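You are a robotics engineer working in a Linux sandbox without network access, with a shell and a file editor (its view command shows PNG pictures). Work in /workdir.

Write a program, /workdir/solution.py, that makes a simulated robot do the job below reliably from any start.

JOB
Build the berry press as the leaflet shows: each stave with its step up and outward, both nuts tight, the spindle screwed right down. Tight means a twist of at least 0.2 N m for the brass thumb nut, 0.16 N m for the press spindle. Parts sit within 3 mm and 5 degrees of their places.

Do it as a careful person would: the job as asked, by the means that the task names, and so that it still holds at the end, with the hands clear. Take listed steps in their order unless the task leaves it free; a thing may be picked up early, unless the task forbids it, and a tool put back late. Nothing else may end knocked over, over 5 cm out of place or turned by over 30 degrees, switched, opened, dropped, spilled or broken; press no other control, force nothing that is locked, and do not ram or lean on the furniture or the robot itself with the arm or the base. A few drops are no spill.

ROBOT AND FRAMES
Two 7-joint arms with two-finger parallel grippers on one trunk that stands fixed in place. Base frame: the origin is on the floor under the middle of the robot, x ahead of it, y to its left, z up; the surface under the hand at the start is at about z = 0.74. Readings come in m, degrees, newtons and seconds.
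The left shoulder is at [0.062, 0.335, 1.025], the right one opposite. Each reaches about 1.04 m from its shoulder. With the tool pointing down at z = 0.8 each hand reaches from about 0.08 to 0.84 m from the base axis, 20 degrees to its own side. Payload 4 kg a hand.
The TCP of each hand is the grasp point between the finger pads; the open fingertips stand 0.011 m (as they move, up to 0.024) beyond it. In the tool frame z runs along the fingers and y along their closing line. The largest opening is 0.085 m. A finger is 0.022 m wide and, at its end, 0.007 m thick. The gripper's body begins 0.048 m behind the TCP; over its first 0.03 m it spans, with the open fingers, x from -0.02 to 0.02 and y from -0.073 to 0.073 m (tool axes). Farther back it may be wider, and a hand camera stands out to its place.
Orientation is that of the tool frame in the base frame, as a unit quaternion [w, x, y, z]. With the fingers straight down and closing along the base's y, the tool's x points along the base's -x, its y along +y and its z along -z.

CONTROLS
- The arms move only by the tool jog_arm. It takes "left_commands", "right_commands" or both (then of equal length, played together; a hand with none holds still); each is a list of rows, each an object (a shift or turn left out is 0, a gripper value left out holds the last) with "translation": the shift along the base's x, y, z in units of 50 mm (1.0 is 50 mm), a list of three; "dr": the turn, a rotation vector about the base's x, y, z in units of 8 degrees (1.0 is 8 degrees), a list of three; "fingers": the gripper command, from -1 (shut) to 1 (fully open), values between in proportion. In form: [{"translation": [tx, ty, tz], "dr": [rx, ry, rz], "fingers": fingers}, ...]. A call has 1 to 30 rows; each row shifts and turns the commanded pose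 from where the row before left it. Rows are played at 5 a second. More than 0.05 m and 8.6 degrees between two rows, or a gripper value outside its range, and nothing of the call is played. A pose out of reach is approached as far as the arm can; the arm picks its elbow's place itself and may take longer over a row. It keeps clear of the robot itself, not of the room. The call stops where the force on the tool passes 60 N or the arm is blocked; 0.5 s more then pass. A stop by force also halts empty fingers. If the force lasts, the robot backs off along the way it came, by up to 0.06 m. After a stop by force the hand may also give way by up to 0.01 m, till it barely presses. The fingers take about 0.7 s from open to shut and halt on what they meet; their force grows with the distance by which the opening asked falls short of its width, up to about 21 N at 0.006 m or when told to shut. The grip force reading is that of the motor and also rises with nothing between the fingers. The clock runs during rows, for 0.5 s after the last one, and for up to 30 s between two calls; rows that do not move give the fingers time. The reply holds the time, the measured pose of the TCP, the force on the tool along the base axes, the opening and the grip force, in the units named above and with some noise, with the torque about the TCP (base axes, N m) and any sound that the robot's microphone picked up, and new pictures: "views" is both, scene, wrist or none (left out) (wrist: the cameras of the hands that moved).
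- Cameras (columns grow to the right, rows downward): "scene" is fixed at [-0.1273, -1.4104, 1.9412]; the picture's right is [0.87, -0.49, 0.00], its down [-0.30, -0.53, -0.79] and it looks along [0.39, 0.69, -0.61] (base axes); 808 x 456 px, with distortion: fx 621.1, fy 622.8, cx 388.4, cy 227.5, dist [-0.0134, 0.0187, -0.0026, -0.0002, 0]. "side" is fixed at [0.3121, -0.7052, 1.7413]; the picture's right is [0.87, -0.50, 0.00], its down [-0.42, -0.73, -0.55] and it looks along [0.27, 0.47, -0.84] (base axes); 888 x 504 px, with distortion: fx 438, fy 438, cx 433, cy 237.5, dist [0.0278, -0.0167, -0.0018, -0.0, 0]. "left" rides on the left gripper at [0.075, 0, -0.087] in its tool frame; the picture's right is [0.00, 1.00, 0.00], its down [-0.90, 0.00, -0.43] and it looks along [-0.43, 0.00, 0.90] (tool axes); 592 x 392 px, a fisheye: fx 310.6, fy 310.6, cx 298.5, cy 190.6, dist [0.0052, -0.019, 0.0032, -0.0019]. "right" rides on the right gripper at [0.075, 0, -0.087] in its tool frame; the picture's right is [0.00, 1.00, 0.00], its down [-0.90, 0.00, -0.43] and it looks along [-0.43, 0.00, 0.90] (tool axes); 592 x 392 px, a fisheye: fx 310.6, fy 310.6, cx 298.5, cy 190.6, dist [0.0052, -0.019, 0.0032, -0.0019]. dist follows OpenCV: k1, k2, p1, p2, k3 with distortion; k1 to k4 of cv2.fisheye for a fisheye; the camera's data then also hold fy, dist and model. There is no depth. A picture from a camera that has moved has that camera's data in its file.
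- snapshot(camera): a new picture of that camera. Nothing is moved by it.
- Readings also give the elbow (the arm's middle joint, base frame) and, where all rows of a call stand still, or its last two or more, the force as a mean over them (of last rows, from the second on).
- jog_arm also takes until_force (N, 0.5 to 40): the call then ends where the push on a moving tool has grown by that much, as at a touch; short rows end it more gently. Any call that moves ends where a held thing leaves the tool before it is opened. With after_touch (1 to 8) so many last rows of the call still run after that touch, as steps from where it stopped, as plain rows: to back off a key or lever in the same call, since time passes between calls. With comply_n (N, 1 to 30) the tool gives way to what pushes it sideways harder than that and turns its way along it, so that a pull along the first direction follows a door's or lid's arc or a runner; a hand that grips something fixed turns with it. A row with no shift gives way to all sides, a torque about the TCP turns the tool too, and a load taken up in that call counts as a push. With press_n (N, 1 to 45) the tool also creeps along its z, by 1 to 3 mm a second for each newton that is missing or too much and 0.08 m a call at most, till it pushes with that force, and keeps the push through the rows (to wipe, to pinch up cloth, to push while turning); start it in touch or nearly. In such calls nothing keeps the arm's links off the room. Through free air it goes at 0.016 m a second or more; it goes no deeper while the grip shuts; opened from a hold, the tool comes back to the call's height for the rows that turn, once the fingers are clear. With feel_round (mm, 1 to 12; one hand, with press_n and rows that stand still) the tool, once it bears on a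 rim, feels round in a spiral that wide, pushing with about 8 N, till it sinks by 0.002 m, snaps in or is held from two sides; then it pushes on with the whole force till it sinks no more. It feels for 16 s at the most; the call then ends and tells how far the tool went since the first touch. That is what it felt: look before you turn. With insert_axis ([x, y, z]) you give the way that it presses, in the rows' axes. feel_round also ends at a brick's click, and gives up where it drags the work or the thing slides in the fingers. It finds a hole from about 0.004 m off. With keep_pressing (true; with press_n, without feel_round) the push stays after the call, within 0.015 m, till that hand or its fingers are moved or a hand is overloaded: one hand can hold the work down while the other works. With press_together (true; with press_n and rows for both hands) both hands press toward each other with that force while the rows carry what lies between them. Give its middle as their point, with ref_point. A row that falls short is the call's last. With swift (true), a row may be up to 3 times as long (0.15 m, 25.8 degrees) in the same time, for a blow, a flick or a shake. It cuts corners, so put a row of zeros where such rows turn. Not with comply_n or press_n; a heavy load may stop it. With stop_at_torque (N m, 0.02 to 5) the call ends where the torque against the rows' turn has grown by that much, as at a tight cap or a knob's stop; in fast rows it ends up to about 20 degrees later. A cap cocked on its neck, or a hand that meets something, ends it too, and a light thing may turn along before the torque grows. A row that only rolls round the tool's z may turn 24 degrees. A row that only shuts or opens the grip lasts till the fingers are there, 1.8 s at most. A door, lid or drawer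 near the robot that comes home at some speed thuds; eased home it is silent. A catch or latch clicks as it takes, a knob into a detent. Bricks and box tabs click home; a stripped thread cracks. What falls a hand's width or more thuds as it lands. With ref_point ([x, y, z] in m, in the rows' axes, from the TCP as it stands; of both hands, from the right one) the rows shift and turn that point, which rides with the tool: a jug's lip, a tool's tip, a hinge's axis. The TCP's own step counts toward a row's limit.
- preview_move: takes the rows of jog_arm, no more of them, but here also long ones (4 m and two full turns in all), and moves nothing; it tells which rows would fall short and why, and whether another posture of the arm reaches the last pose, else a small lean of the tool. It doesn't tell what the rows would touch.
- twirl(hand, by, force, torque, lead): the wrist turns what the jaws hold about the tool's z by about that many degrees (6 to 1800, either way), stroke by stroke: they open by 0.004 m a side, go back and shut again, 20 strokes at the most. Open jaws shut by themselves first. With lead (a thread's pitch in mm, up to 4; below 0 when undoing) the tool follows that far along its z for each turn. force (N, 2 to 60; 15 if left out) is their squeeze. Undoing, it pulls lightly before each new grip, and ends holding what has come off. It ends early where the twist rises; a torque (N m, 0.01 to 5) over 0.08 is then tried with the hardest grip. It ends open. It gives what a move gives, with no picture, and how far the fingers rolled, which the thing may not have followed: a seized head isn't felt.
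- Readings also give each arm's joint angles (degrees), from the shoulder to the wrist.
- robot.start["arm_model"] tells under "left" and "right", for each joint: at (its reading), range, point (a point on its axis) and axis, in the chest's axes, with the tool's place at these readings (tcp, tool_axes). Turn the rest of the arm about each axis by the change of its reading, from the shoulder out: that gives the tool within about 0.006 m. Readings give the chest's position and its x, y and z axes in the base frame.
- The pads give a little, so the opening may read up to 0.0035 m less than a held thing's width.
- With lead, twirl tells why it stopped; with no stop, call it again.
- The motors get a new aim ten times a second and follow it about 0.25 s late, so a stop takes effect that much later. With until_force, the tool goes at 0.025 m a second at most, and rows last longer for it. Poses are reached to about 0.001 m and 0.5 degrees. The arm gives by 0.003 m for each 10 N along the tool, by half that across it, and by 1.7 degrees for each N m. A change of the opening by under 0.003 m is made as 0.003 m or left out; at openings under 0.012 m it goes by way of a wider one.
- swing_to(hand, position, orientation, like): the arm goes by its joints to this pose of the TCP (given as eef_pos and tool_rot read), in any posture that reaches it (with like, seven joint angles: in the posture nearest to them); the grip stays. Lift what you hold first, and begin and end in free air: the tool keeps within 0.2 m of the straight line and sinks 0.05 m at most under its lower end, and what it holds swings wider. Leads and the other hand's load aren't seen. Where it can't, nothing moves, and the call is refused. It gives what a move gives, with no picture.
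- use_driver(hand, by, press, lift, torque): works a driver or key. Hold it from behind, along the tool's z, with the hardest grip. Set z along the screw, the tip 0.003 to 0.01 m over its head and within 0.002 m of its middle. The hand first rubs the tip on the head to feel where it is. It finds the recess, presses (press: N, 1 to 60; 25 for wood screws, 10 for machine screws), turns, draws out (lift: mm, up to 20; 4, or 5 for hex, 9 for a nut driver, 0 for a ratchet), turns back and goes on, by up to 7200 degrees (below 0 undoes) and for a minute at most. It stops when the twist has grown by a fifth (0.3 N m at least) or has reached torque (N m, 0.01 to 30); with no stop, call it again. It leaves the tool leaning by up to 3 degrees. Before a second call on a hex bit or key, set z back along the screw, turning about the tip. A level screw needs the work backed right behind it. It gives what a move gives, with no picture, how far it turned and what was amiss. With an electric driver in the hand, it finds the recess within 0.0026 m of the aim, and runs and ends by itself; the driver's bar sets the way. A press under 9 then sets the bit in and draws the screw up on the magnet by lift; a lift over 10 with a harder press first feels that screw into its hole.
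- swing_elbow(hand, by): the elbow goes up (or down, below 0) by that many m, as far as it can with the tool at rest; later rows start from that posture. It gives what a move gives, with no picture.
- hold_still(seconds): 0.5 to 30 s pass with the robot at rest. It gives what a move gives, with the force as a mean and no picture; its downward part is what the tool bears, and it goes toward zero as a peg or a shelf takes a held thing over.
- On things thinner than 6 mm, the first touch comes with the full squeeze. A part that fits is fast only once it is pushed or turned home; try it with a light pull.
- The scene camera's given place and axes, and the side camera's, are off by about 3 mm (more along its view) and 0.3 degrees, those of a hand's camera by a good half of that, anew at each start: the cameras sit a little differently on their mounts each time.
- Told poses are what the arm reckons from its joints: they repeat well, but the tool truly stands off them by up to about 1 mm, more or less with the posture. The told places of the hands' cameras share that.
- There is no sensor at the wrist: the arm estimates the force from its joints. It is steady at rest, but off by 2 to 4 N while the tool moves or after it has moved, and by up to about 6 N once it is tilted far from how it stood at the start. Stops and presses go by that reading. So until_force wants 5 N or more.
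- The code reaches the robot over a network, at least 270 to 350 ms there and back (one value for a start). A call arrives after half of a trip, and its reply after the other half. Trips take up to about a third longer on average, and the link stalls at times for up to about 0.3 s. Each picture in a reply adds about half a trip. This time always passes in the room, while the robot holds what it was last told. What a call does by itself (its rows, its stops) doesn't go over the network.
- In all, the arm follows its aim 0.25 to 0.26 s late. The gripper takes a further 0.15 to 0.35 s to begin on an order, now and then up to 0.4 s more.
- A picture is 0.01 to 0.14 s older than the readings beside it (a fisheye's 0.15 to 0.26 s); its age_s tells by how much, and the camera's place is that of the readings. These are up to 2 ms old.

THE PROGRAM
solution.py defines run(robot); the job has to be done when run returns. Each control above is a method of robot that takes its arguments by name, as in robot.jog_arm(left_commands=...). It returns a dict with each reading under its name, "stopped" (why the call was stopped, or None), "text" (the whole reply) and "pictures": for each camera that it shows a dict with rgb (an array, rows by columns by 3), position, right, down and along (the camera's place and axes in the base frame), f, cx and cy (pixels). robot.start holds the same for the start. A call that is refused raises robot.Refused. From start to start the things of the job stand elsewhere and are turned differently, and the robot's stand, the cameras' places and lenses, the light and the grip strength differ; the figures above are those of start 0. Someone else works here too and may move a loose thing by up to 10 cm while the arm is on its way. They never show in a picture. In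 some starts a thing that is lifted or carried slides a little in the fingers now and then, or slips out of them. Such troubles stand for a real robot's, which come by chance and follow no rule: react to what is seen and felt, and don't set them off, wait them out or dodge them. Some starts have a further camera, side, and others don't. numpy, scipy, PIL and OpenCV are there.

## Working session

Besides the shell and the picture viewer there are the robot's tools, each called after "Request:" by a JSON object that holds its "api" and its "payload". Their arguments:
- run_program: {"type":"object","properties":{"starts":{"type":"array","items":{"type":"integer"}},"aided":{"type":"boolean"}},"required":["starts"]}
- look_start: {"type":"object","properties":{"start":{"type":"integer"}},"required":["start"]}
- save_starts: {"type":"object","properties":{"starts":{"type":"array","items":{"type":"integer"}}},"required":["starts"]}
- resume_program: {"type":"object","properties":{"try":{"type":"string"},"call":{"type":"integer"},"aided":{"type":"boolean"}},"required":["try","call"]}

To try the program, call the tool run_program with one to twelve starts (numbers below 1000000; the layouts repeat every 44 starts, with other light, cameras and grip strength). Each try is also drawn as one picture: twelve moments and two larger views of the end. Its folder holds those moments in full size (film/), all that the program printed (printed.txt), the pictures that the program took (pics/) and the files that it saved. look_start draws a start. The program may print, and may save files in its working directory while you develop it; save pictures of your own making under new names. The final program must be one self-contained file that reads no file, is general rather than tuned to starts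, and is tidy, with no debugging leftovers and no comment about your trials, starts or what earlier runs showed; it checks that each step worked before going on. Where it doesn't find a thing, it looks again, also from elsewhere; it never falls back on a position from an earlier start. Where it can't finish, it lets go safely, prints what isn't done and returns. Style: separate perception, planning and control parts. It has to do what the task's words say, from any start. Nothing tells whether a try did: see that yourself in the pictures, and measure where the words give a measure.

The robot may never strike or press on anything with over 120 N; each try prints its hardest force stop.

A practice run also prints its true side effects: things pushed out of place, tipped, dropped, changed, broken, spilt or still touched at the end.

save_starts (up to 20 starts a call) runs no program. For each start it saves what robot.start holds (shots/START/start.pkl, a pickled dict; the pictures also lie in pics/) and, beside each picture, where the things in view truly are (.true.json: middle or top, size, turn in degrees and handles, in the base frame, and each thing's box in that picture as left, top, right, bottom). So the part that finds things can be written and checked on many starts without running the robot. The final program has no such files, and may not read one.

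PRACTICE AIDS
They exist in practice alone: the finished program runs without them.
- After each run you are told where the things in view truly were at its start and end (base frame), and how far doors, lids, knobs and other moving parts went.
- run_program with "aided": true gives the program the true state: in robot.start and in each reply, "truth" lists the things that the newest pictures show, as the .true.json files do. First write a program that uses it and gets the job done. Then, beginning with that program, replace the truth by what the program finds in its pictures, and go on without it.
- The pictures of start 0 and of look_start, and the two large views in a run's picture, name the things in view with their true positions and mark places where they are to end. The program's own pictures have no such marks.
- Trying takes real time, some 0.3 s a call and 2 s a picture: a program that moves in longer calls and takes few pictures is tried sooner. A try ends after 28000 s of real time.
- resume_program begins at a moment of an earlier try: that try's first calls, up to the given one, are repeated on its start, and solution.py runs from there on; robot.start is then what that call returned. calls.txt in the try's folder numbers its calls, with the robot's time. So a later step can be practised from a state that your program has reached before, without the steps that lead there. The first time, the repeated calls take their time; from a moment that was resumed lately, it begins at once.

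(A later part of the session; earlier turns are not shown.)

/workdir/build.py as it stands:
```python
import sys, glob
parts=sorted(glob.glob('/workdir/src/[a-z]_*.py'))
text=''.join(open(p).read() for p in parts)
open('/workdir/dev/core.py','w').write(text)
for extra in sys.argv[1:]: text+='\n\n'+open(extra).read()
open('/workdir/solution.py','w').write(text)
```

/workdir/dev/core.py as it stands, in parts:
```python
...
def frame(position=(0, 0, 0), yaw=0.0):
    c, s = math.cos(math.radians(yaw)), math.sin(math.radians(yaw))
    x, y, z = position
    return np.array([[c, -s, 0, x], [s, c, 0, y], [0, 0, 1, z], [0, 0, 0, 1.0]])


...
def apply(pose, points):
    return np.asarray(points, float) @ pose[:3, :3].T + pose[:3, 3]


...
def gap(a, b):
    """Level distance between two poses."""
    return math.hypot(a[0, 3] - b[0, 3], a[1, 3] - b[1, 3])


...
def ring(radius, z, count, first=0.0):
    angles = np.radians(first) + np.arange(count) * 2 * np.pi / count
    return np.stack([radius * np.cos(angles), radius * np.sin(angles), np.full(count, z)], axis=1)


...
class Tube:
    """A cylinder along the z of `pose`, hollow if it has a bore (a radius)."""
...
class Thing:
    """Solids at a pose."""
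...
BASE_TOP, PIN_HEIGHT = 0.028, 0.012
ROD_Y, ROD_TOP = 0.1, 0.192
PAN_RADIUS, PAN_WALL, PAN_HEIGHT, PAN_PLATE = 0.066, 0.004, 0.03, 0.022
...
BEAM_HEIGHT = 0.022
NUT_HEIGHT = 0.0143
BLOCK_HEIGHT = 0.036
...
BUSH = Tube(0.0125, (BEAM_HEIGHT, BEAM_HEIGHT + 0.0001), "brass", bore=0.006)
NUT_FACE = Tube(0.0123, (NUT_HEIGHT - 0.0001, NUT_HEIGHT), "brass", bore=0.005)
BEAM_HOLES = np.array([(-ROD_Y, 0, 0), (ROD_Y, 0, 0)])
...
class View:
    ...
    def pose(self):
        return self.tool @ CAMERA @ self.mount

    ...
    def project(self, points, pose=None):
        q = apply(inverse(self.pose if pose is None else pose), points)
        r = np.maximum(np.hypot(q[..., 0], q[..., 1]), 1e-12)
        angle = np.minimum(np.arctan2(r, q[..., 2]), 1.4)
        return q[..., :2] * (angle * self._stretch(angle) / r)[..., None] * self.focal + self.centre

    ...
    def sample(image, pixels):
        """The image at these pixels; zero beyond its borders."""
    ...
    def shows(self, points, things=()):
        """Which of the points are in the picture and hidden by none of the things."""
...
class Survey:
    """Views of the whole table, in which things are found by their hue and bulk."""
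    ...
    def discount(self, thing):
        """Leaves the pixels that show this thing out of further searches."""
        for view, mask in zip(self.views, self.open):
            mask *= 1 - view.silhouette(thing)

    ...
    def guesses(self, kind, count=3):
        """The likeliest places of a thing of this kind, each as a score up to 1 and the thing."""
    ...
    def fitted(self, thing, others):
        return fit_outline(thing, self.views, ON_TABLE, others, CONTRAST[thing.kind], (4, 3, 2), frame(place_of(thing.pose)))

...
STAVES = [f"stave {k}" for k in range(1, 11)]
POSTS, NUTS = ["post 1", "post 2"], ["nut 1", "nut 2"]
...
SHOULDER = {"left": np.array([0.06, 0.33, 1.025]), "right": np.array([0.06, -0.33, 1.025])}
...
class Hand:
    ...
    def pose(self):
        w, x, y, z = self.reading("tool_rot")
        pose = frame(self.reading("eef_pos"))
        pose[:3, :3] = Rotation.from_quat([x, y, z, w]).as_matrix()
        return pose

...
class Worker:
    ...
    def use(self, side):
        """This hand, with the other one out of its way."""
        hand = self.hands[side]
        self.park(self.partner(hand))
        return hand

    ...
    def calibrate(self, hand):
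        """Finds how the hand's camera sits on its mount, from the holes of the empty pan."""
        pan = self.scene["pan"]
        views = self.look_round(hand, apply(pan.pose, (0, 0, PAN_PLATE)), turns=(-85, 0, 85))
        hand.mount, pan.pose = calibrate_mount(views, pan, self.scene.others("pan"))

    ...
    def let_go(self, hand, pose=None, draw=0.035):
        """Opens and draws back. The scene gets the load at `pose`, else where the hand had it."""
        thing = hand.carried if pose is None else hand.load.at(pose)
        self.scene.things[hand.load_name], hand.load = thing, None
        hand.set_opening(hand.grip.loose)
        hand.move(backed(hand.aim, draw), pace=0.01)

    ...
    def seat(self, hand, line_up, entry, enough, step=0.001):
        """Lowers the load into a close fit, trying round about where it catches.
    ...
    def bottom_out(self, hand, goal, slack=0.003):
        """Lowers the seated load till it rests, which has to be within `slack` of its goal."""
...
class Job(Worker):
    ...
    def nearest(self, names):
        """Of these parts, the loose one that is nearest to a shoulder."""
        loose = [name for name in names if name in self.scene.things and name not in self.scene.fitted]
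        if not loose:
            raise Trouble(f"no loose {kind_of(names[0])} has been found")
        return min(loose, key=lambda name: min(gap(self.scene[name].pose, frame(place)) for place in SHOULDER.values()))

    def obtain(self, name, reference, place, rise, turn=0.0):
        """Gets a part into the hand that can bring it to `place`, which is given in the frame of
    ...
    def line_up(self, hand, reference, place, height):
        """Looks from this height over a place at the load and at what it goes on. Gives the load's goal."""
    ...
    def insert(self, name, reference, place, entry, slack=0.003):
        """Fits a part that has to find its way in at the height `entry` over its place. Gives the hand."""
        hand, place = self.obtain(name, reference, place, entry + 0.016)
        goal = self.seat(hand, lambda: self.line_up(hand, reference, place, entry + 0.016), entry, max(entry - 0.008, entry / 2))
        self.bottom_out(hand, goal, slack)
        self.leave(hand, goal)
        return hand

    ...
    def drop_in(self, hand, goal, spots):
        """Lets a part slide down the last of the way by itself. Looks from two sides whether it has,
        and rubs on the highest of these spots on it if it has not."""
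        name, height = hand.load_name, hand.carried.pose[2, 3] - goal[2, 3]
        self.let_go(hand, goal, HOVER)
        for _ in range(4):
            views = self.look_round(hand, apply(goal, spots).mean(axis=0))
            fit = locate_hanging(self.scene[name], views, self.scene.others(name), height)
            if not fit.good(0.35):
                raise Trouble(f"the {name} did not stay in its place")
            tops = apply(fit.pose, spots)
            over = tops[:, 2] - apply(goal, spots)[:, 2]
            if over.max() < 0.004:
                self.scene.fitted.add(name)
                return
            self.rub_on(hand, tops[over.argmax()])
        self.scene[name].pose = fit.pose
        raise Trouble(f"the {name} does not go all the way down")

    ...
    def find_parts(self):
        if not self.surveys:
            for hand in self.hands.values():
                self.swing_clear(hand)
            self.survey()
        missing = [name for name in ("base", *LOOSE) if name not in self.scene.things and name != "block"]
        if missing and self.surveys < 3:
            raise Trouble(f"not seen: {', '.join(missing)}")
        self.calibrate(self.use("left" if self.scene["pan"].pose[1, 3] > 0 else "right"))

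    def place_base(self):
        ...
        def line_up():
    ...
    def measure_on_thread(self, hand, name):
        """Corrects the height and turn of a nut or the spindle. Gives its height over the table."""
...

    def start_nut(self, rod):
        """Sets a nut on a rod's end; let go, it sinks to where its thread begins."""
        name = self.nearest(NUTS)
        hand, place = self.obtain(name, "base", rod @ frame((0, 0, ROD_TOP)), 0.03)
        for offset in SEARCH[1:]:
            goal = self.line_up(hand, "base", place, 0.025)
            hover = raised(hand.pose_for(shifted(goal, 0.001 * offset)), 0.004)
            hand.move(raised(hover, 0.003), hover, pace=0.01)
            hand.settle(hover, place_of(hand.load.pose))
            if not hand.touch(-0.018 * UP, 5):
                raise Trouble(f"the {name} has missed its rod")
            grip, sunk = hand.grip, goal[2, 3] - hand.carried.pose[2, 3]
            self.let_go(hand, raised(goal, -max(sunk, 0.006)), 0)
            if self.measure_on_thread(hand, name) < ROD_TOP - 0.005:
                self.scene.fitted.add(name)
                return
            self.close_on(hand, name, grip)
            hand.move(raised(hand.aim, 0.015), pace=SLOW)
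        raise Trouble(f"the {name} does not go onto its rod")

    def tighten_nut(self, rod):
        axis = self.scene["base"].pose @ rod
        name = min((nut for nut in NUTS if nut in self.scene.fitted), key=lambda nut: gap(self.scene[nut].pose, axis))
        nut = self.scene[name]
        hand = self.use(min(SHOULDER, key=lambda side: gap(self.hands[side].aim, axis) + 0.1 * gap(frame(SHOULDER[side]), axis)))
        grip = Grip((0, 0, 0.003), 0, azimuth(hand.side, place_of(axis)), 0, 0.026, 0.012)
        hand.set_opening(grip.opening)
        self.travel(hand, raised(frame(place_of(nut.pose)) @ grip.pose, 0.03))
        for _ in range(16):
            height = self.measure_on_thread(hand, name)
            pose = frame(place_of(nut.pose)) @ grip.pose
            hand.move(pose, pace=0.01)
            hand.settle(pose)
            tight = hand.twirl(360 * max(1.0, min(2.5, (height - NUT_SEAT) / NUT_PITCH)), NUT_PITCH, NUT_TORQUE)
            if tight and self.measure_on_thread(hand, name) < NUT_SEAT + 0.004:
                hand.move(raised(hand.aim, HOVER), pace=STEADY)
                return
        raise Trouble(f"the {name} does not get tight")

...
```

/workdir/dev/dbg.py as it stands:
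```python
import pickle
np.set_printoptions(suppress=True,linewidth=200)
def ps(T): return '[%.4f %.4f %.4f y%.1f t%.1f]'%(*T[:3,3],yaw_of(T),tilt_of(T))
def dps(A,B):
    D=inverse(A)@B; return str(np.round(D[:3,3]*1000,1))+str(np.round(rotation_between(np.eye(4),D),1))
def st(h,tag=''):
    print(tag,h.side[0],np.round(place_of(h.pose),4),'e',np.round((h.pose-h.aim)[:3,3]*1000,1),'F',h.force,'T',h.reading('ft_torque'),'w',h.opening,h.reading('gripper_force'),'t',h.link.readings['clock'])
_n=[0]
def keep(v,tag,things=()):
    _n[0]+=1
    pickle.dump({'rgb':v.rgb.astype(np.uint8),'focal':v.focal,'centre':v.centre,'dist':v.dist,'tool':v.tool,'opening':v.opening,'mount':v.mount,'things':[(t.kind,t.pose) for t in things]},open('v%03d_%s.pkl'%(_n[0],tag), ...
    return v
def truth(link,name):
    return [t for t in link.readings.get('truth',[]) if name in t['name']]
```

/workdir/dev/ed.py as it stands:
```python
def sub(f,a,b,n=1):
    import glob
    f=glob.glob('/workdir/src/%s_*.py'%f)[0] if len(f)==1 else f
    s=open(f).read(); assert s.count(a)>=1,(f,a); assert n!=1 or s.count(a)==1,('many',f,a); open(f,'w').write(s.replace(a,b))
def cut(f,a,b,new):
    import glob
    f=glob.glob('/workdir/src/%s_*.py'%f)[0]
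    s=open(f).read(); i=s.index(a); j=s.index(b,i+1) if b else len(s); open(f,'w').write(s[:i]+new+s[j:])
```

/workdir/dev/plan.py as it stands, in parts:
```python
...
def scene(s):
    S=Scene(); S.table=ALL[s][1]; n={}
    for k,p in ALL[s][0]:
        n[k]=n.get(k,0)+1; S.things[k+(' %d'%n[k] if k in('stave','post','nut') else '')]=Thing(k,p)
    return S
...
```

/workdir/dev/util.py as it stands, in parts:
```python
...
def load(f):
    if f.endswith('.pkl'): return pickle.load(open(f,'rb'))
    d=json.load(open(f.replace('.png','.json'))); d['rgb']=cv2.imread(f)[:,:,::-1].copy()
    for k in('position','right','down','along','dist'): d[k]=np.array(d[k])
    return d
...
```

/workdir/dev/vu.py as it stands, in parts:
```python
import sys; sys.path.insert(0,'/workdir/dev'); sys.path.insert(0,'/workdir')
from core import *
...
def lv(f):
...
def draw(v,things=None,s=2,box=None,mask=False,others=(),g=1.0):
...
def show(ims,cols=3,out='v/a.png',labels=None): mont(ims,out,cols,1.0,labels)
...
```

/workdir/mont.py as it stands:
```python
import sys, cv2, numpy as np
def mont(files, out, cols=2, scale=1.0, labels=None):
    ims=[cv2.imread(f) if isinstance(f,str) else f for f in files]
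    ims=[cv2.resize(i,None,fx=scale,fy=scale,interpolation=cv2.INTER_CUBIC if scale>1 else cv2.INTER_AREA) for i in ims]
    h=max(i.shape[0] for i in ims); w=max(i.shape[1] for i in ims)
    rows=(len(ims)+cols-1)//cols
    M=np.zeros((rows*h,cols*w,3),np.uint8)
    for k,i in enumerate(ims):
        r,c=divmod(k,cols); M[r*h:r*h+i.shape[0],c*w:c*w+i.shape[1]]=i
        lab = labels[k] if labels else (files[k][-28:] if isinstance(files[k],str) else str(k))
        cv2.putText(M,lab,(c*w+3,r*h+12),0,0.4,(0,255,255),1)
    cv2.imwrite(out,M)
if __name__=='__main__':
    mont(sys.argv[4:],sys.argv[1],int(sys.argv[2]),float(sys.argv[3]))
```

View /workdir/v/a.png

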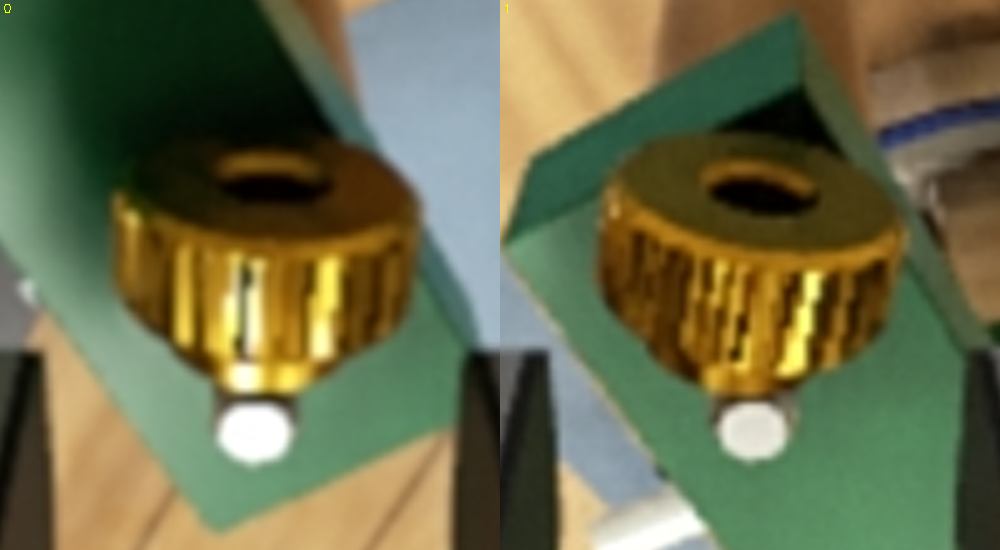

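```bash
cd /workdir
cat > /tmp/e.py <<'EOF'
import sys; sys.path.insert(0,'/workdir/dev')
from ed import *
sub('b','NUT_HEIGHT = 0.0143','NUT_HEIGHT = 0.016')
sub('b','NUT_FACE = Tube(0.0123,','NUT_FACE = Tube(0.0122,')
cut('h','    def start_nut(self, rod):','    def tighten_nut','''    def start_nut(self, rod):
        """Slips a nut over a rod's end, down to where its thread begins."""
        entry = ROD_TOP - THREAD_TOP
        name = self.nearest(NUTS)
        hand, place = self.obtain(name, "base", rod @ frame((0, 0, THREAD_TOP)), entry + 0.03)
        goal = self.seat(hand, lambda: self.line_up(hand, "base", place, entry + 0.025), entry, entry / 2, 0.0007)
        self.bottom_out(hand, goal)
        self.let_go(hand, goal, 0)
        self.measure_on_thread(hand, name)
        self.scene.fitted.add(name)

''')
sub('b','ROD_Y, ROD_TOP = 0.1, 0.192','ROD_Y, THREAD_TOP, ROD_TOP = 0.1, 0.181, 0.192')
sub('h','if over.max() < 0.004:','if over.mean() < 0.005:')
sub('h','''        self.calibrate(self.use("left" if self.scene["pan"].pose[1, 3] > 0 else "right"))
''','''        near, far = sorted(SHOULDER, key=lambda side: gap(frame(SHOULDER[side]), self.scene["pan"].pose))
        self.calibrate(self.use(near))
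        with contextlib.suppress(Trouble):
            self.calibrate(self.use(far))
''')
EOF
python3 /tmp/e.py; python3 build.py; cd dev; cat >> vu.py <<'EOF'
def sviews(run,s,n):
    """views of the survey that ended at call n"""
    fs=[f for f in sorted(glob.glob(f'/workdir/runs/{run:03d}_start{s}/v*.pkl'),key=lambda f:int(os.path.basename(f)[1:].split('_')[0])) if n-26<int(os.path.basename(f)[1:].split('_')[0])<=n]
    return [lv(f) for f in fs][-10:]
EOF
cat > t1.py <<'EOF'
from vu import *
ims=[]
for s,n,p in ((11,551,(0.648,-0.221,.746)),(27,521,(0.553,-0.291,.746))):
    vs=sviews(56,s,n); S=Survey(vs); T=vs[-1].things
    for t in T: S.discount(t)
    for sc,g in S.guesses('stave',4):
        f=S.fitted(g,T); print(s,'%.2f'%sc,ps(g.pose),np.round(apply(g.pose,(0,0,.0475)),3),'%.2f'%f.support,f.count)
    near=sorted(vs,key=lambda v:-v.sample(v.free,v.project(np.array([p])))[0]/np.linalg.norm(v.eye-p))[:3]
    ims+=[draw(v,[],3,(p,55,45)) for v in near]
show(ims,3)
EOF
python3 t1.py
```

```text
11 0.38 [0.6025 -0.2190 0.7500 y90.0 t90.0] [ 0.65  -0.219  0.75 ] 0.39 544
11 0.29 [0.6698 -0.2242 0.7500 y-100.0 t90.0] [ 0.623 -0.216  0.75 ] 0.28 468
11 0.28 [0.6302 -0.2138 0.7500 y80.0 t90.0] [ 0.677 -0.222  0.75 ] 0.21 596
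11 0.17 [0.6428 -0.2212 0.7500 y-100.0 t90.0] [ 0.596 -0.213  0.75 ] 0.19 422
27 0.41 [0.5672 -0.2494 0.7500 y160.0 t90.0] [ 0.551 -0.294  0.75 ] 0.43 521
27 0.36 [0.5438 -0.3146 0.7500 y-20.0 t90.0] [ 0.56 -0.27  0.75] 0.32 511
27 0.30 [0.5582 -0.2734 0.7500 y-20.0 t90.0] [ 0.542 -0.318  0.75 ] 0.26 505
27 0.23 [0.5528 -0.2906 0.7500 y160.0 t90.0] [ 0.569 -0.246  0.75 ] 0.20 520
```

View /workdir/v/a.png

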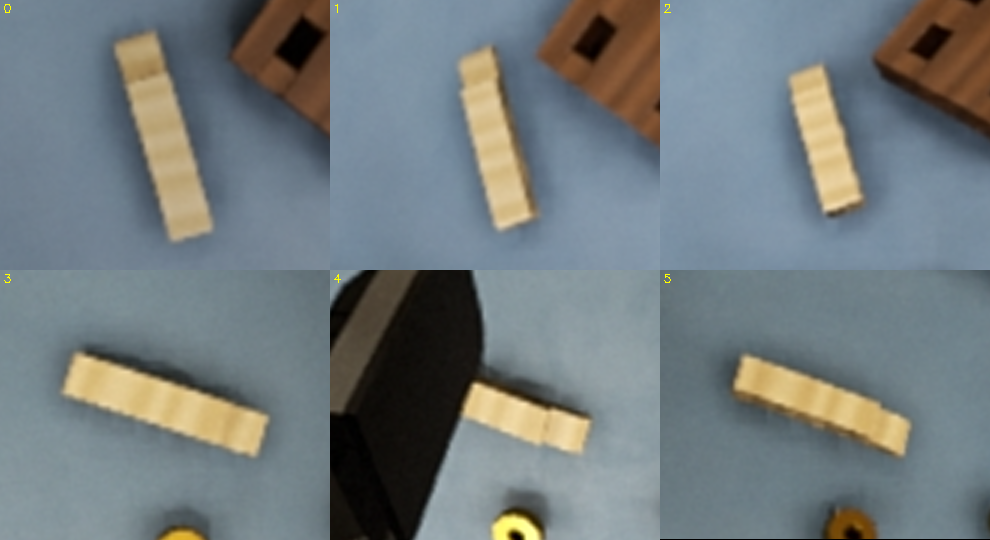

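```bash
cd /workdir/dev; cat > t1.py <<'EOF'
from vu import *
for s,n,p in ((11,551,(0.648,-0.221,.752)),(27,521,(0.553,-0.291,.752))):
    vs=sviews(56,s,n); S=Survey(vs); T=vs[-1].things
    for t in T: S.discount(t)
    for v,h,o in zip(vs,S.hues,S.open):
        u=v.project(np.array([p]))
        if v.sample(v.free,u)[0]>0: 
            log=np.log(v.rgb+6); w=log[...,0]-log[...,2]
            print(s,v.name[-10:],v.sample(v.rgb,u)[0].round(),'open',v.sample(o,u),{k:round(float(v.sample(h[k],u)[0]),2) for k in h})
EOF
python3 t1.py
```

```text
11 v531_l.pkl [99. 97. 88.] open [0.] {'table': 0.0, 'warm': 0.0, 'brass': 0.0, 'green': 0.0, 'plain': 1.0}
11 v533_l.pkl [236. 219. 180.] open [0.6308594] {'table': 0.0, 'warm': 0.0, 'brass': 0.0, 'green': 0.0, 'plain': 1.0}
11 v537_l.pkl [207. 186. 144.] open [1.] {'table': 0.0, 'warm': 0.17, 'brass': 0.0, 'green': 0.0, 'plain': 1.0}
11 v539_l.pkl [234. 210. 158.] open [1.] {'table': 0.0, 'warm': 0.31, 'brass': 0.0, 'green': 0.0, 'plain': 1.0}
11 v543_r.pkl [216. 193. 146.] open [1.] {'table': 0.0, 'warm': 0.3, 'brass': 0.0, 'green': 0.0, 'plain': 1.0}
11 v547_r.pkl [193. 174. 134.] open [1.] {'table': 0.0, 'warm': 0.23, 'brass': 0.0, 'green': 0.0, 'plain': 1.0}
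11 v549_r.pkl [220. 198. 153.] open [1.] {'table': 0.0, 'warm': 0.26, 'brass': 0.0, 'green': 0.0, 'plain': 1.0}
11 v551_r.pkl [230. 206. 155.] open [1.] {'table': 0.0, 'warm': 0.36, 'brass': 0.0, 'green': 0.0, 'plain': 1.0}
27 v504_l.pkl [199. 175. 125.] open [1.] {'table': 0.0, 'warm': 0.19, 'brass': 0.0, 'green': 0.0, 'plain': 1.0}
27 v506_l.pkl [189. 164. 110.] open [1.] {'table': 0.0, 'warm': 0.43, 'brass': 0.0, 'green': 0.0, 'plain': 1.0}
27 v508_l.pkl [198. 171. 110.] open [1.] {'table': 0.0, 'warm': 0.53, 'brass': 0.0, 'green': 0.0, 'plain': 1.0}
27 v513_r.pkl [227. 199. 133.] open [1.] {'table': 0.0, 'warm': 0.54, 'brass': 0.0, 'green': 0.0, 'plain': 1.0}
27 v515_r.pkl [230. 205. 145.] open [1.] {'table': 0.0, 'warm': 0.26, 'brass': 0.0, 'green': 0.0, 'plain': 1.0}
27 v519_r.pkl [220. 193. 130.] open [1.] {'table': 0.0, 'warm': 0.49, 'brass': 0.0, 'green': 0.0, 'plain': 1.0}
27 v521_r.pkl [212. 180. 110.] open [1.] {'table': 0.0, 'warm': 0.89, 'brass': 0.0, 'green': 0.0, 'plain': 0.91}
```

```bash
cd /workdir; for s in 11 22 27; do grep -A3 "TROUBLE.*left the tool" runs/056_start$s/log.txt | grep -m3 touch | cut -c1-90 | sed "s/^/$s /"; done; ./lg 56:22 570 790 | grep -v "TRUTH\|touch \[0. 0. 0.\]\|STOP" | cut -c1-140 | head -42
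```

```text
11 [296] touch [0. 0. 0.] False went -0.2 [0.2386 0.4993 1.0783 y45.0 t179.7] [-0.3  0.6 -0.1
11 [297] touch [0. 0. 0.] False went 0.0 [0.5783 -0.1617 0.8788 y158.1 t0.4] [-0.4 -0.2  0.1]
22 [57] touch [0. 0. 0.] False went 0.1 [0.2400 -0.4999 1.0798 y-45.2 t179.8] [-1.   0.6  1. 
22 [58] touch [0. 0. 0.] False went 0.0 [0.6534 0.1910 0.8790 y168.8 t2.7] [-2.4 -0.6  0.5]
22 [579] touch [0. 0. 0.] False went 0.0 [0.2397 0.5000 1.0803 y44.8 t179.9] [-2.3 -0.7 -0.3]
27 [157] touch [0. 0. 0.] False went 0.0 [0.2402 0.5001 1.0790 y45.0 t180.0] [-0.5 -0.6 -0.6]
27 [158] touch [0. 0. 0.] False went 0.0 [0.5464 -0.1551 0.8793 y124.3 t0.0] [-0.9  1.1  0.9]
27 [354] touch [0. 0. 0.] False went 0.1 [0.2401 0.4998 1.0801 y44.8 t179.8] [ 0.2  0.4 -1. ]
[575] touch [  5.4  -1.9 -21.3] False went -20.9 [0.7287 -0.5424 0.8329 y-20.0 t165.1] [0.  2.3 4. ]
[575] grip stave 10 right [0.7289 -0.5423 0.8339 y-19.8 t165.0] lean15
[576] opening 0.02
[578] SOUND ['heard: thud, thud']
[578] TROUBLE the right hand stopped in row 9 (right hand): the held thing left the tool < obtain set_aside set_down travel move
[605] survey  MISSING []
[605] == step 9 the stave in slot 9
[608] locate stave 1 [ 2.   0.  -0.3][ 0.  -0.2 -0. ] 0.31 193 <measure
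[608] TROUBLE the stave 10 is not seen where it was < obtain set_aside take reach_for measure
[635] survey  MISSING []
[635] == step 9 the stave in slot 9
[638] locate stave 1 [ 2.   0.  -1.6][ 0.  -0.5 -0. ] 0.36 197 <measure
[638] TROUBLE the stave 10 is not seen where it was < obtain set_aside take reach_for measure
[665] survey  MISSING []
[665] == step 9 the stave in slot 9
[668] locate stave 1 [ 3.8  0.  -0.1][ 0. -5. -0.] 0.67 181 <measure
[674] touch [ 11.   -0.9 -19.1] False went -19.5 [0.5264 -0.5814 0.7689 y-4.5 t149.8] [-2.6  2.9  2.6]
[674] grip stave 10 right [0.5258 -0.5818 0.7687 y-4.5 t150.0] lean30
[675] opening 0.012
[677] locate_held stave 1 [ 0.5 -1.5 -0.3][-0.8 -0.6  0. ] 0.76 119 <measure_load
[679] locate_held stave 1 [ 0.4 -0.1  0. ][-0.  -0.9  0. ] 0.56 119 <measure_load
[681] touch [ -0.  -0. -25.] True went -14.5 [0.4748 -0.4787 0.7402 y-179.9 t0.2] [-1.4  3.5  0.8]
[686] locate stave 1 [-1.2 -0.1  0. ][0. 0. 1.] 0.82 156 <measure
[692] touch [  0.   0. -22.] False went -21.9 [0.4757 -0.4804 0.8423 y-89.1 t179.7] [0.9 1.  1.2]
[692] grip stave 10 right [0.4745 -0.4807 0.8433 y-89.0 t180.0] lean0
[693] opening 0.0068
[695] locate_held stave 1 [-4.3  0.3 -0. ][-0.1  0.3  0.2] 0.85 124 <measure_load
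[696] SOUND ['heard: thud']
[696] TROUBLE the right hand stopped in row 15 (right hand): the held thing left the tool < fit_stave seat line_up travel move
[724] survey  MISSING []
[724] == step 9 the stave in slot 9
[727] locate stave 1 [-0.5  0.   8.9][-0.  -0.3  0. ] 0.41 181 <measure
[733] touch [-10.3   3.8 -19.1] False went -19.3 [0.5393 -0.1467 0.7685 y-20.2 t150.0] [0.9 0.5 1.4]
[733] grip stave 10 right [0.5396 -0.1463 0.7687 y-20.2 t150.0] lean30
[736] TROUBLE the fingers did not get hold of the stave 10 < obtain set_aside take close_on close_on
[762] survey stave 10[0.5541 -0.1505 0.7500 y-109.2 t90.0] MISSING []
[762] == step 9 the stave in slot 9
[762] TROUBLE no hand can move the stave < go fit_stave obtain set_aside plan_move
[790] survey  MISSING []
[790] == step 9 the stave in slot 9
[790] TROUBLE no hand can move the stave < go fit_stave obtain set_aside plan_move
```

```bash
cd /workdir/dev; cat > t1.py <<'EOF'
from vu import *
import re
def raw(view):
    log = np.log(cv2.GaussianBlur(view.rgb, (0, 0), 0.7) + 6)
    warmth, green = log[..., 0] - log[..., 2], log[..., 1] - (log[..., 0] + log[..., 2]) / 2
    free = view.free > 0
    bluest = free & (warmth < np.percentile(warmth[free], 25))
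    br=log.mean(axis=2)
    return np.dstack([warmth - np.median(warmth[bluest]), green - np.median(green[bluest]), log[...,0]-log[...,1]-np.median((log[...,0]-log[...,1])[bluest]), br-np.median(br[bluest])]).astype(np.float32)
for s in (4,7,11,15,20,22,27,30,6,8,10,12):
    L=open(f'runs/056_start{s}/log.txt').read().split('\n')
    n=int(re.match(r'\[(\d+)',[l for l in L if 'survey' in l][0])[1])
    d=pickle.load(open(f'runs/056_start{s}/s_0.pkl','rb')); T={k:Thing(*v) for k,v in d['things'].items()}
    vs=sviews(56,s,n); out={}
    for v in vs:
        R=raw(v)
        for key,P in (('base',apply(T['base'].pose,[(x,y,BASE_TOP+.001) for x in (-.06,-.03,0,.03,.06) for y in (-.08,-.04,0,.04,.08)])),
                      ('staveside',np.vstack([apply(T[k].pose,[(x,0,z) for x in (-.007,.007) for z in (.03,.05)]) for k in STAVES])),
                      ('post',np.vstack([apply(T[k].pose,ring(.016,.06,8)) for k in POSTS]))):
            P=P[v.shows(P,T.values())]; out.setdefault(key,[]).append(v.sample(R,v.project(P)).reshape(-1,4))
    print(s,' | '.join('%s '%k+' '.join('%.2f..%.2f'%tuple(np.percentile(np.vstack(out[k])[:,c],(10,90))) for c in (0,2,3)) for k in out))
EOF
python3 t1.py
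```

```text
4 base 0.96..1.31 0.44..0.55 -0.13..0.25 | staveside 0.88..1.51 0.37..0.60 -1.11..0.13 | post 0.24..1.25 0.15..0.52 -0.57..0.77
7 base 0.95..1.16 0.37..0.46 -0.12..0.16 | staveside 0.74..1.34 0.31..0.58 -1.19..0.09 | post 0.22..1.18 0.12..0.51 -0.56..0.25
11 base 0.94..1.18 0.39..0.47 -0.11..0.17 | staveside 0.76..1.37 0.31..0.55 -1.00..0.11 | post 0.29..1.28 0.17..0.55 -0.59..0.15
15 base 0.89..1.16 0.36..0.44 -0.17..0.12 | staveside 0.75..1.35 0.27..0.55 -1.05..0.09 | post 0.23..1.31 0.14..0.55 -0.80..0.09
20 base 0.98..1.21 0.40..0.50 -0.11..0.13 | staveside 0.76..1.29 0.31..0.55 -1.08..0.18 | post 0.27..1.27 0.17..0.54 -0.47..0.09
22 base 1.15..1.37 0.48..0.56 -0.17..0.12 | staveside 0.84..1.14 0.35..0.48 -0.63..0.23 | post 0.28..1.42 0.17..0.58 -0.66..0.14
27 base 1.07..1.28 0.44..0.52 -0.11..0.14 | staveside 0.87..1.27 0.36..0.51 -0.89..0.06 | post 0.23..1.25 0.15..0.53 -0.51..0.46
30 base 0.98..1.23 0.40..0.50 -0.11..0.16 | staveside 0.84..1.27 0.33..0.52 -0.94..0.09 | post 0.24..1.22 0.16..0.53 -0.56..0.20
6 base 0.97..1.27 0.40..0.51 -0.23..0.18 | staveside 0.77..1.30 0.32..0.54 -0.92..0.16 | post 0.25..1.31 0.15..0.54 -0.57..0.10
8 base 0.87..1.15 0.35..0.44 -0.07..0.17 | staveside 0.76..1.23 0.31..0.52 -0.96..0.14 | post 0.26..1.31 0.16..0.54 -0.63..-0.01
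10 base 1.01..1.25 0.40..0.49 -0.16..0.06 | staveside 0.80..1.56 0.32..0.59 -1.25..0.08 | post 0.19..1.39 0.11..0.57 -0.72..0.02
12 base 0.96..1.23 0.40..0.49 -0.19..0.19 | staveside 0.75..1.38 0.29..0.54 -0.96..0.23 | post 0.24..1.36 0.15..0.56 -0.60..-0.02
```

```bash
cd /workdir
./lg 56:6 906 917 | grep -v TRUTH | cut -c1-140; echo; ./lg 56:7 615 730 | grep -v TRUTH | cut -c1-110 | awk 'NR<16 || NR%4==0'; echo; ./lg 56:10 795 828 | grep -v TRUTH| cut -c1-110; echo; ./lg 56:11 40 50| cut -c1-110;  ./lg 56:11 140 157 | grep -v TRUTH| cut -c1-110
```

```text
[906] saved 22 clock 1959.8 real 1109
[906] == step 23 starting the spindle
[913] locate beam 2 [-1.  -0.8  0. ][0.  0.  0.1] 0.63 519 <measure
[916] TROUBLE the left hand falls short of its aim < obtain take reach_for travel move
[917] touch [0. 0. 0.] False went -2.8 [0.3068 -0.3709 0.8912 y-10.2 t140.8] [-0.5 -2.2  1.3]

[616] locate base 2 [-1.6  2.1  0. ][0.  0.  0.3] 0.60 1087 <measure
[619] locate post 1 [-2.1 -0.7  0. ][ 0.  0. -4.] 0.91 202 <measure
[622] touch [  6.5   3.8 -20.7] False went -21.1 [0.5230 0.4104 0.8520 y30.1 t159.9] [-2.  -0.2 -1.7]
[622] grip post 1 left [0.5229 0.4108 0.8519 y30.3 t160.0] lean20
[623] opening 0.028
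[625] locate_held post 1 [-0.8 -0.5 -0.3][-0.9  0.8  0. ] 0.78 173 <measure_load
[627] locate_held post 1 [6.6 1.7 0.2][ 1.4 -2.6 -0. ] 0.52 169 <measure_load
[627] locate base 1 [-0.2 -0.5  0. ][ 0.   0.  -0.1] 0.95 148 <line_up
[632] touch [ -0.  -0. -15.] True went -3.1 [0.5237 -0.1198 0.9320 y-64.0 t0.4] [ 0.9  3.1 -1.5]
[635] locate_held post 1 [-0.5 -0.4 -0. ][-0.2  0.2  0. ] 0.33 170 <measure_load
[635] locate base 1 [-0.  -0.6  0. ][0.  0.  0.1] 0.72 250 <line_up
[639] touch [ -0.  -0. -15.] True went -2.9 [0.5230 -0.1197 0.9321 y-64.0 t0.3] [-0.6  2.4 -0.4]
[644] touch [ -0.  -0. -15.] True went -3.1 [0.5240 -0.1196 0.9323 y-64.0 t0.4] [-0.3  2.  -0.3]
[651] touch [ -0.  -0. -15.] True went -2.5 [0.5235 -0.1184 0.9322 y-64.0 t0.3] [ 0.1  3.  -1.4]
[656] touch [ -0.  -0. -15.] True went -3.3 [0.5222 -0.1202 0.9321 y-64.0 t0.4] [-0.1  2.4  0.7]
[663] touch [ -0.  -0. -15.] True went -2.6 [0.5225 -0.1206 0.9321 y-64.0 t0.4] [-1.   3.4 -1.5]
[676] touch [ -0.  -0. -15.] True went -3.1 [0.5226 -0.1196 0.9321 y-64.0 t0.3] [1.8 2.3 0.4]
[688] locate base 1 [-0.2 -0.6  0. ][0. 0. 0.] 0.74 244 <line_up
[706] touch [ -0.  -0. -15.] True went -3.6 [0.5219 -0.1188 0.9321 y-64.0 t0.4] [-0.4  1.2  0.5]
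[725] touch [ -0.  -0. -15.] True went -5.5 [0.5256 -0.1226 0.9299 y-64.0 t0.5] [ 2.  -0.9 -0.4]
[730] locate_held post 1 [-6.  -1.1 -0.1][-0.2  2.6  0. ] 0.71 171 <measure_load

[797] touch [ -0.  -0. -15.] False went -15.2 [0.4982 0.0219 0.8550 y-20.4 t0.4] [-1.3  0.   0.7]
[798] touch [ -0.  -0. -71.] False went -66.3 [0.4986 0.0219 0.7887 y-20.4 t0.2] [-1.2  0.6  8.1]
[801] presence stamp 0.72
[802] saved 15 clock 1341.7 real 704
[802] == step 16 post 1
[807] locate base 2 [-0.1  0.2  0. ][0. 0. 0.] 0.65 1078 <measure
[810] locate post 1 [-3.3  0.1  0. ][ 0.   0.  -2.4] 0.95 202 <measure
[816] touch [  6.4  -4.  -20.7] False went -21.0 [0.5299 0.3302 0.8519 y-31.9 t160.0] [-1.2 -0.1 -1.2]
[816] grip post 2 left [0.5299 0.3297 0.8518 y-32.0 t160.0] lean20
[817] opening 0.0299
[819] locate_held post 1 [1.5 0.6 0. ][ 0.  -2.3  0. ] 0.78 180 <measure_load
[821] locate_held post 1 [ 0.6 -0.3 -0. ][-0.1 -0.5  0. ] 0.28 178 <measure_load
[821] locate base 1 [-0.5 -0.8  0. ][ 0.   0.  -0.2] 0.73 197 <line_up
[824] touch [ -0.  -0. -15.] False went -15.7 [0.5157 -0.0772 0.9193 y-20.0 t0.2] [-1.3  0.2 -0.3]
[825] touch [  -0.    -0.  -157.3] True went -134.2 [0.5148 -0.0762 0.7851 y-20.0 t0.2] [-3.4  2.1  2.7]
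[826] touch [ -0.   -0.  -23.1] True went 0.0 [0.5147 -0.0759 0.7851 y-20.0 t0.3] [-3.4  1.9  2.6]
[827] touch [ -0.   -0.  -23.1] True went 0.0 [0.5147 -0.0759 0.7851 y-20.0 t0.3] [-3.8  2.4  2.3]
[827] TROUBLE the post 2 does not go all the way down  go fit_post insert bottom_out
[828] touch [0. 0. 0.] False went 0.0 [0.2404 -0.4997 1.0796 y-44.9 t179.5] [-0.7  0.9  0.2]

[43] locate base 2 [3.1 1.1 0. ][ 0.   0.  -0.1] 0.66 1122 <measure
[46] locate beam 1 [-2.7 -0.7  0. ][ 0.   0.  -0.2] 0.74 426 <measure
[49] touch [  0.    5.7 -21.3] True went -5.6 [0.5058 -0.0861 0.7838 y-90.1 t164.9] [ 0.8 -0.1  1.1]
[50] TROUBLE the fingers met something on the way to the beam < go place_base set_aside take reach_for
[142] touch [ -0.2  -5.7 -21.3] False went -20.7 [0.5675 -0.0673 0.9116 y-92.1 t165.0] [ 1.2  1.  -0.1]
[149] touch [  5.8   9.3 -19.1] False went -18.8 [0.7676 -0.0738 0.9119 y58.1 t149.9] [-1.1 -1.6 -0.9]
[157] saved 1 clock 379.8 real 298
[157] == step 2 the pan
[157] TROUBLE there is no free way for the hand < obtain use park travel route
```

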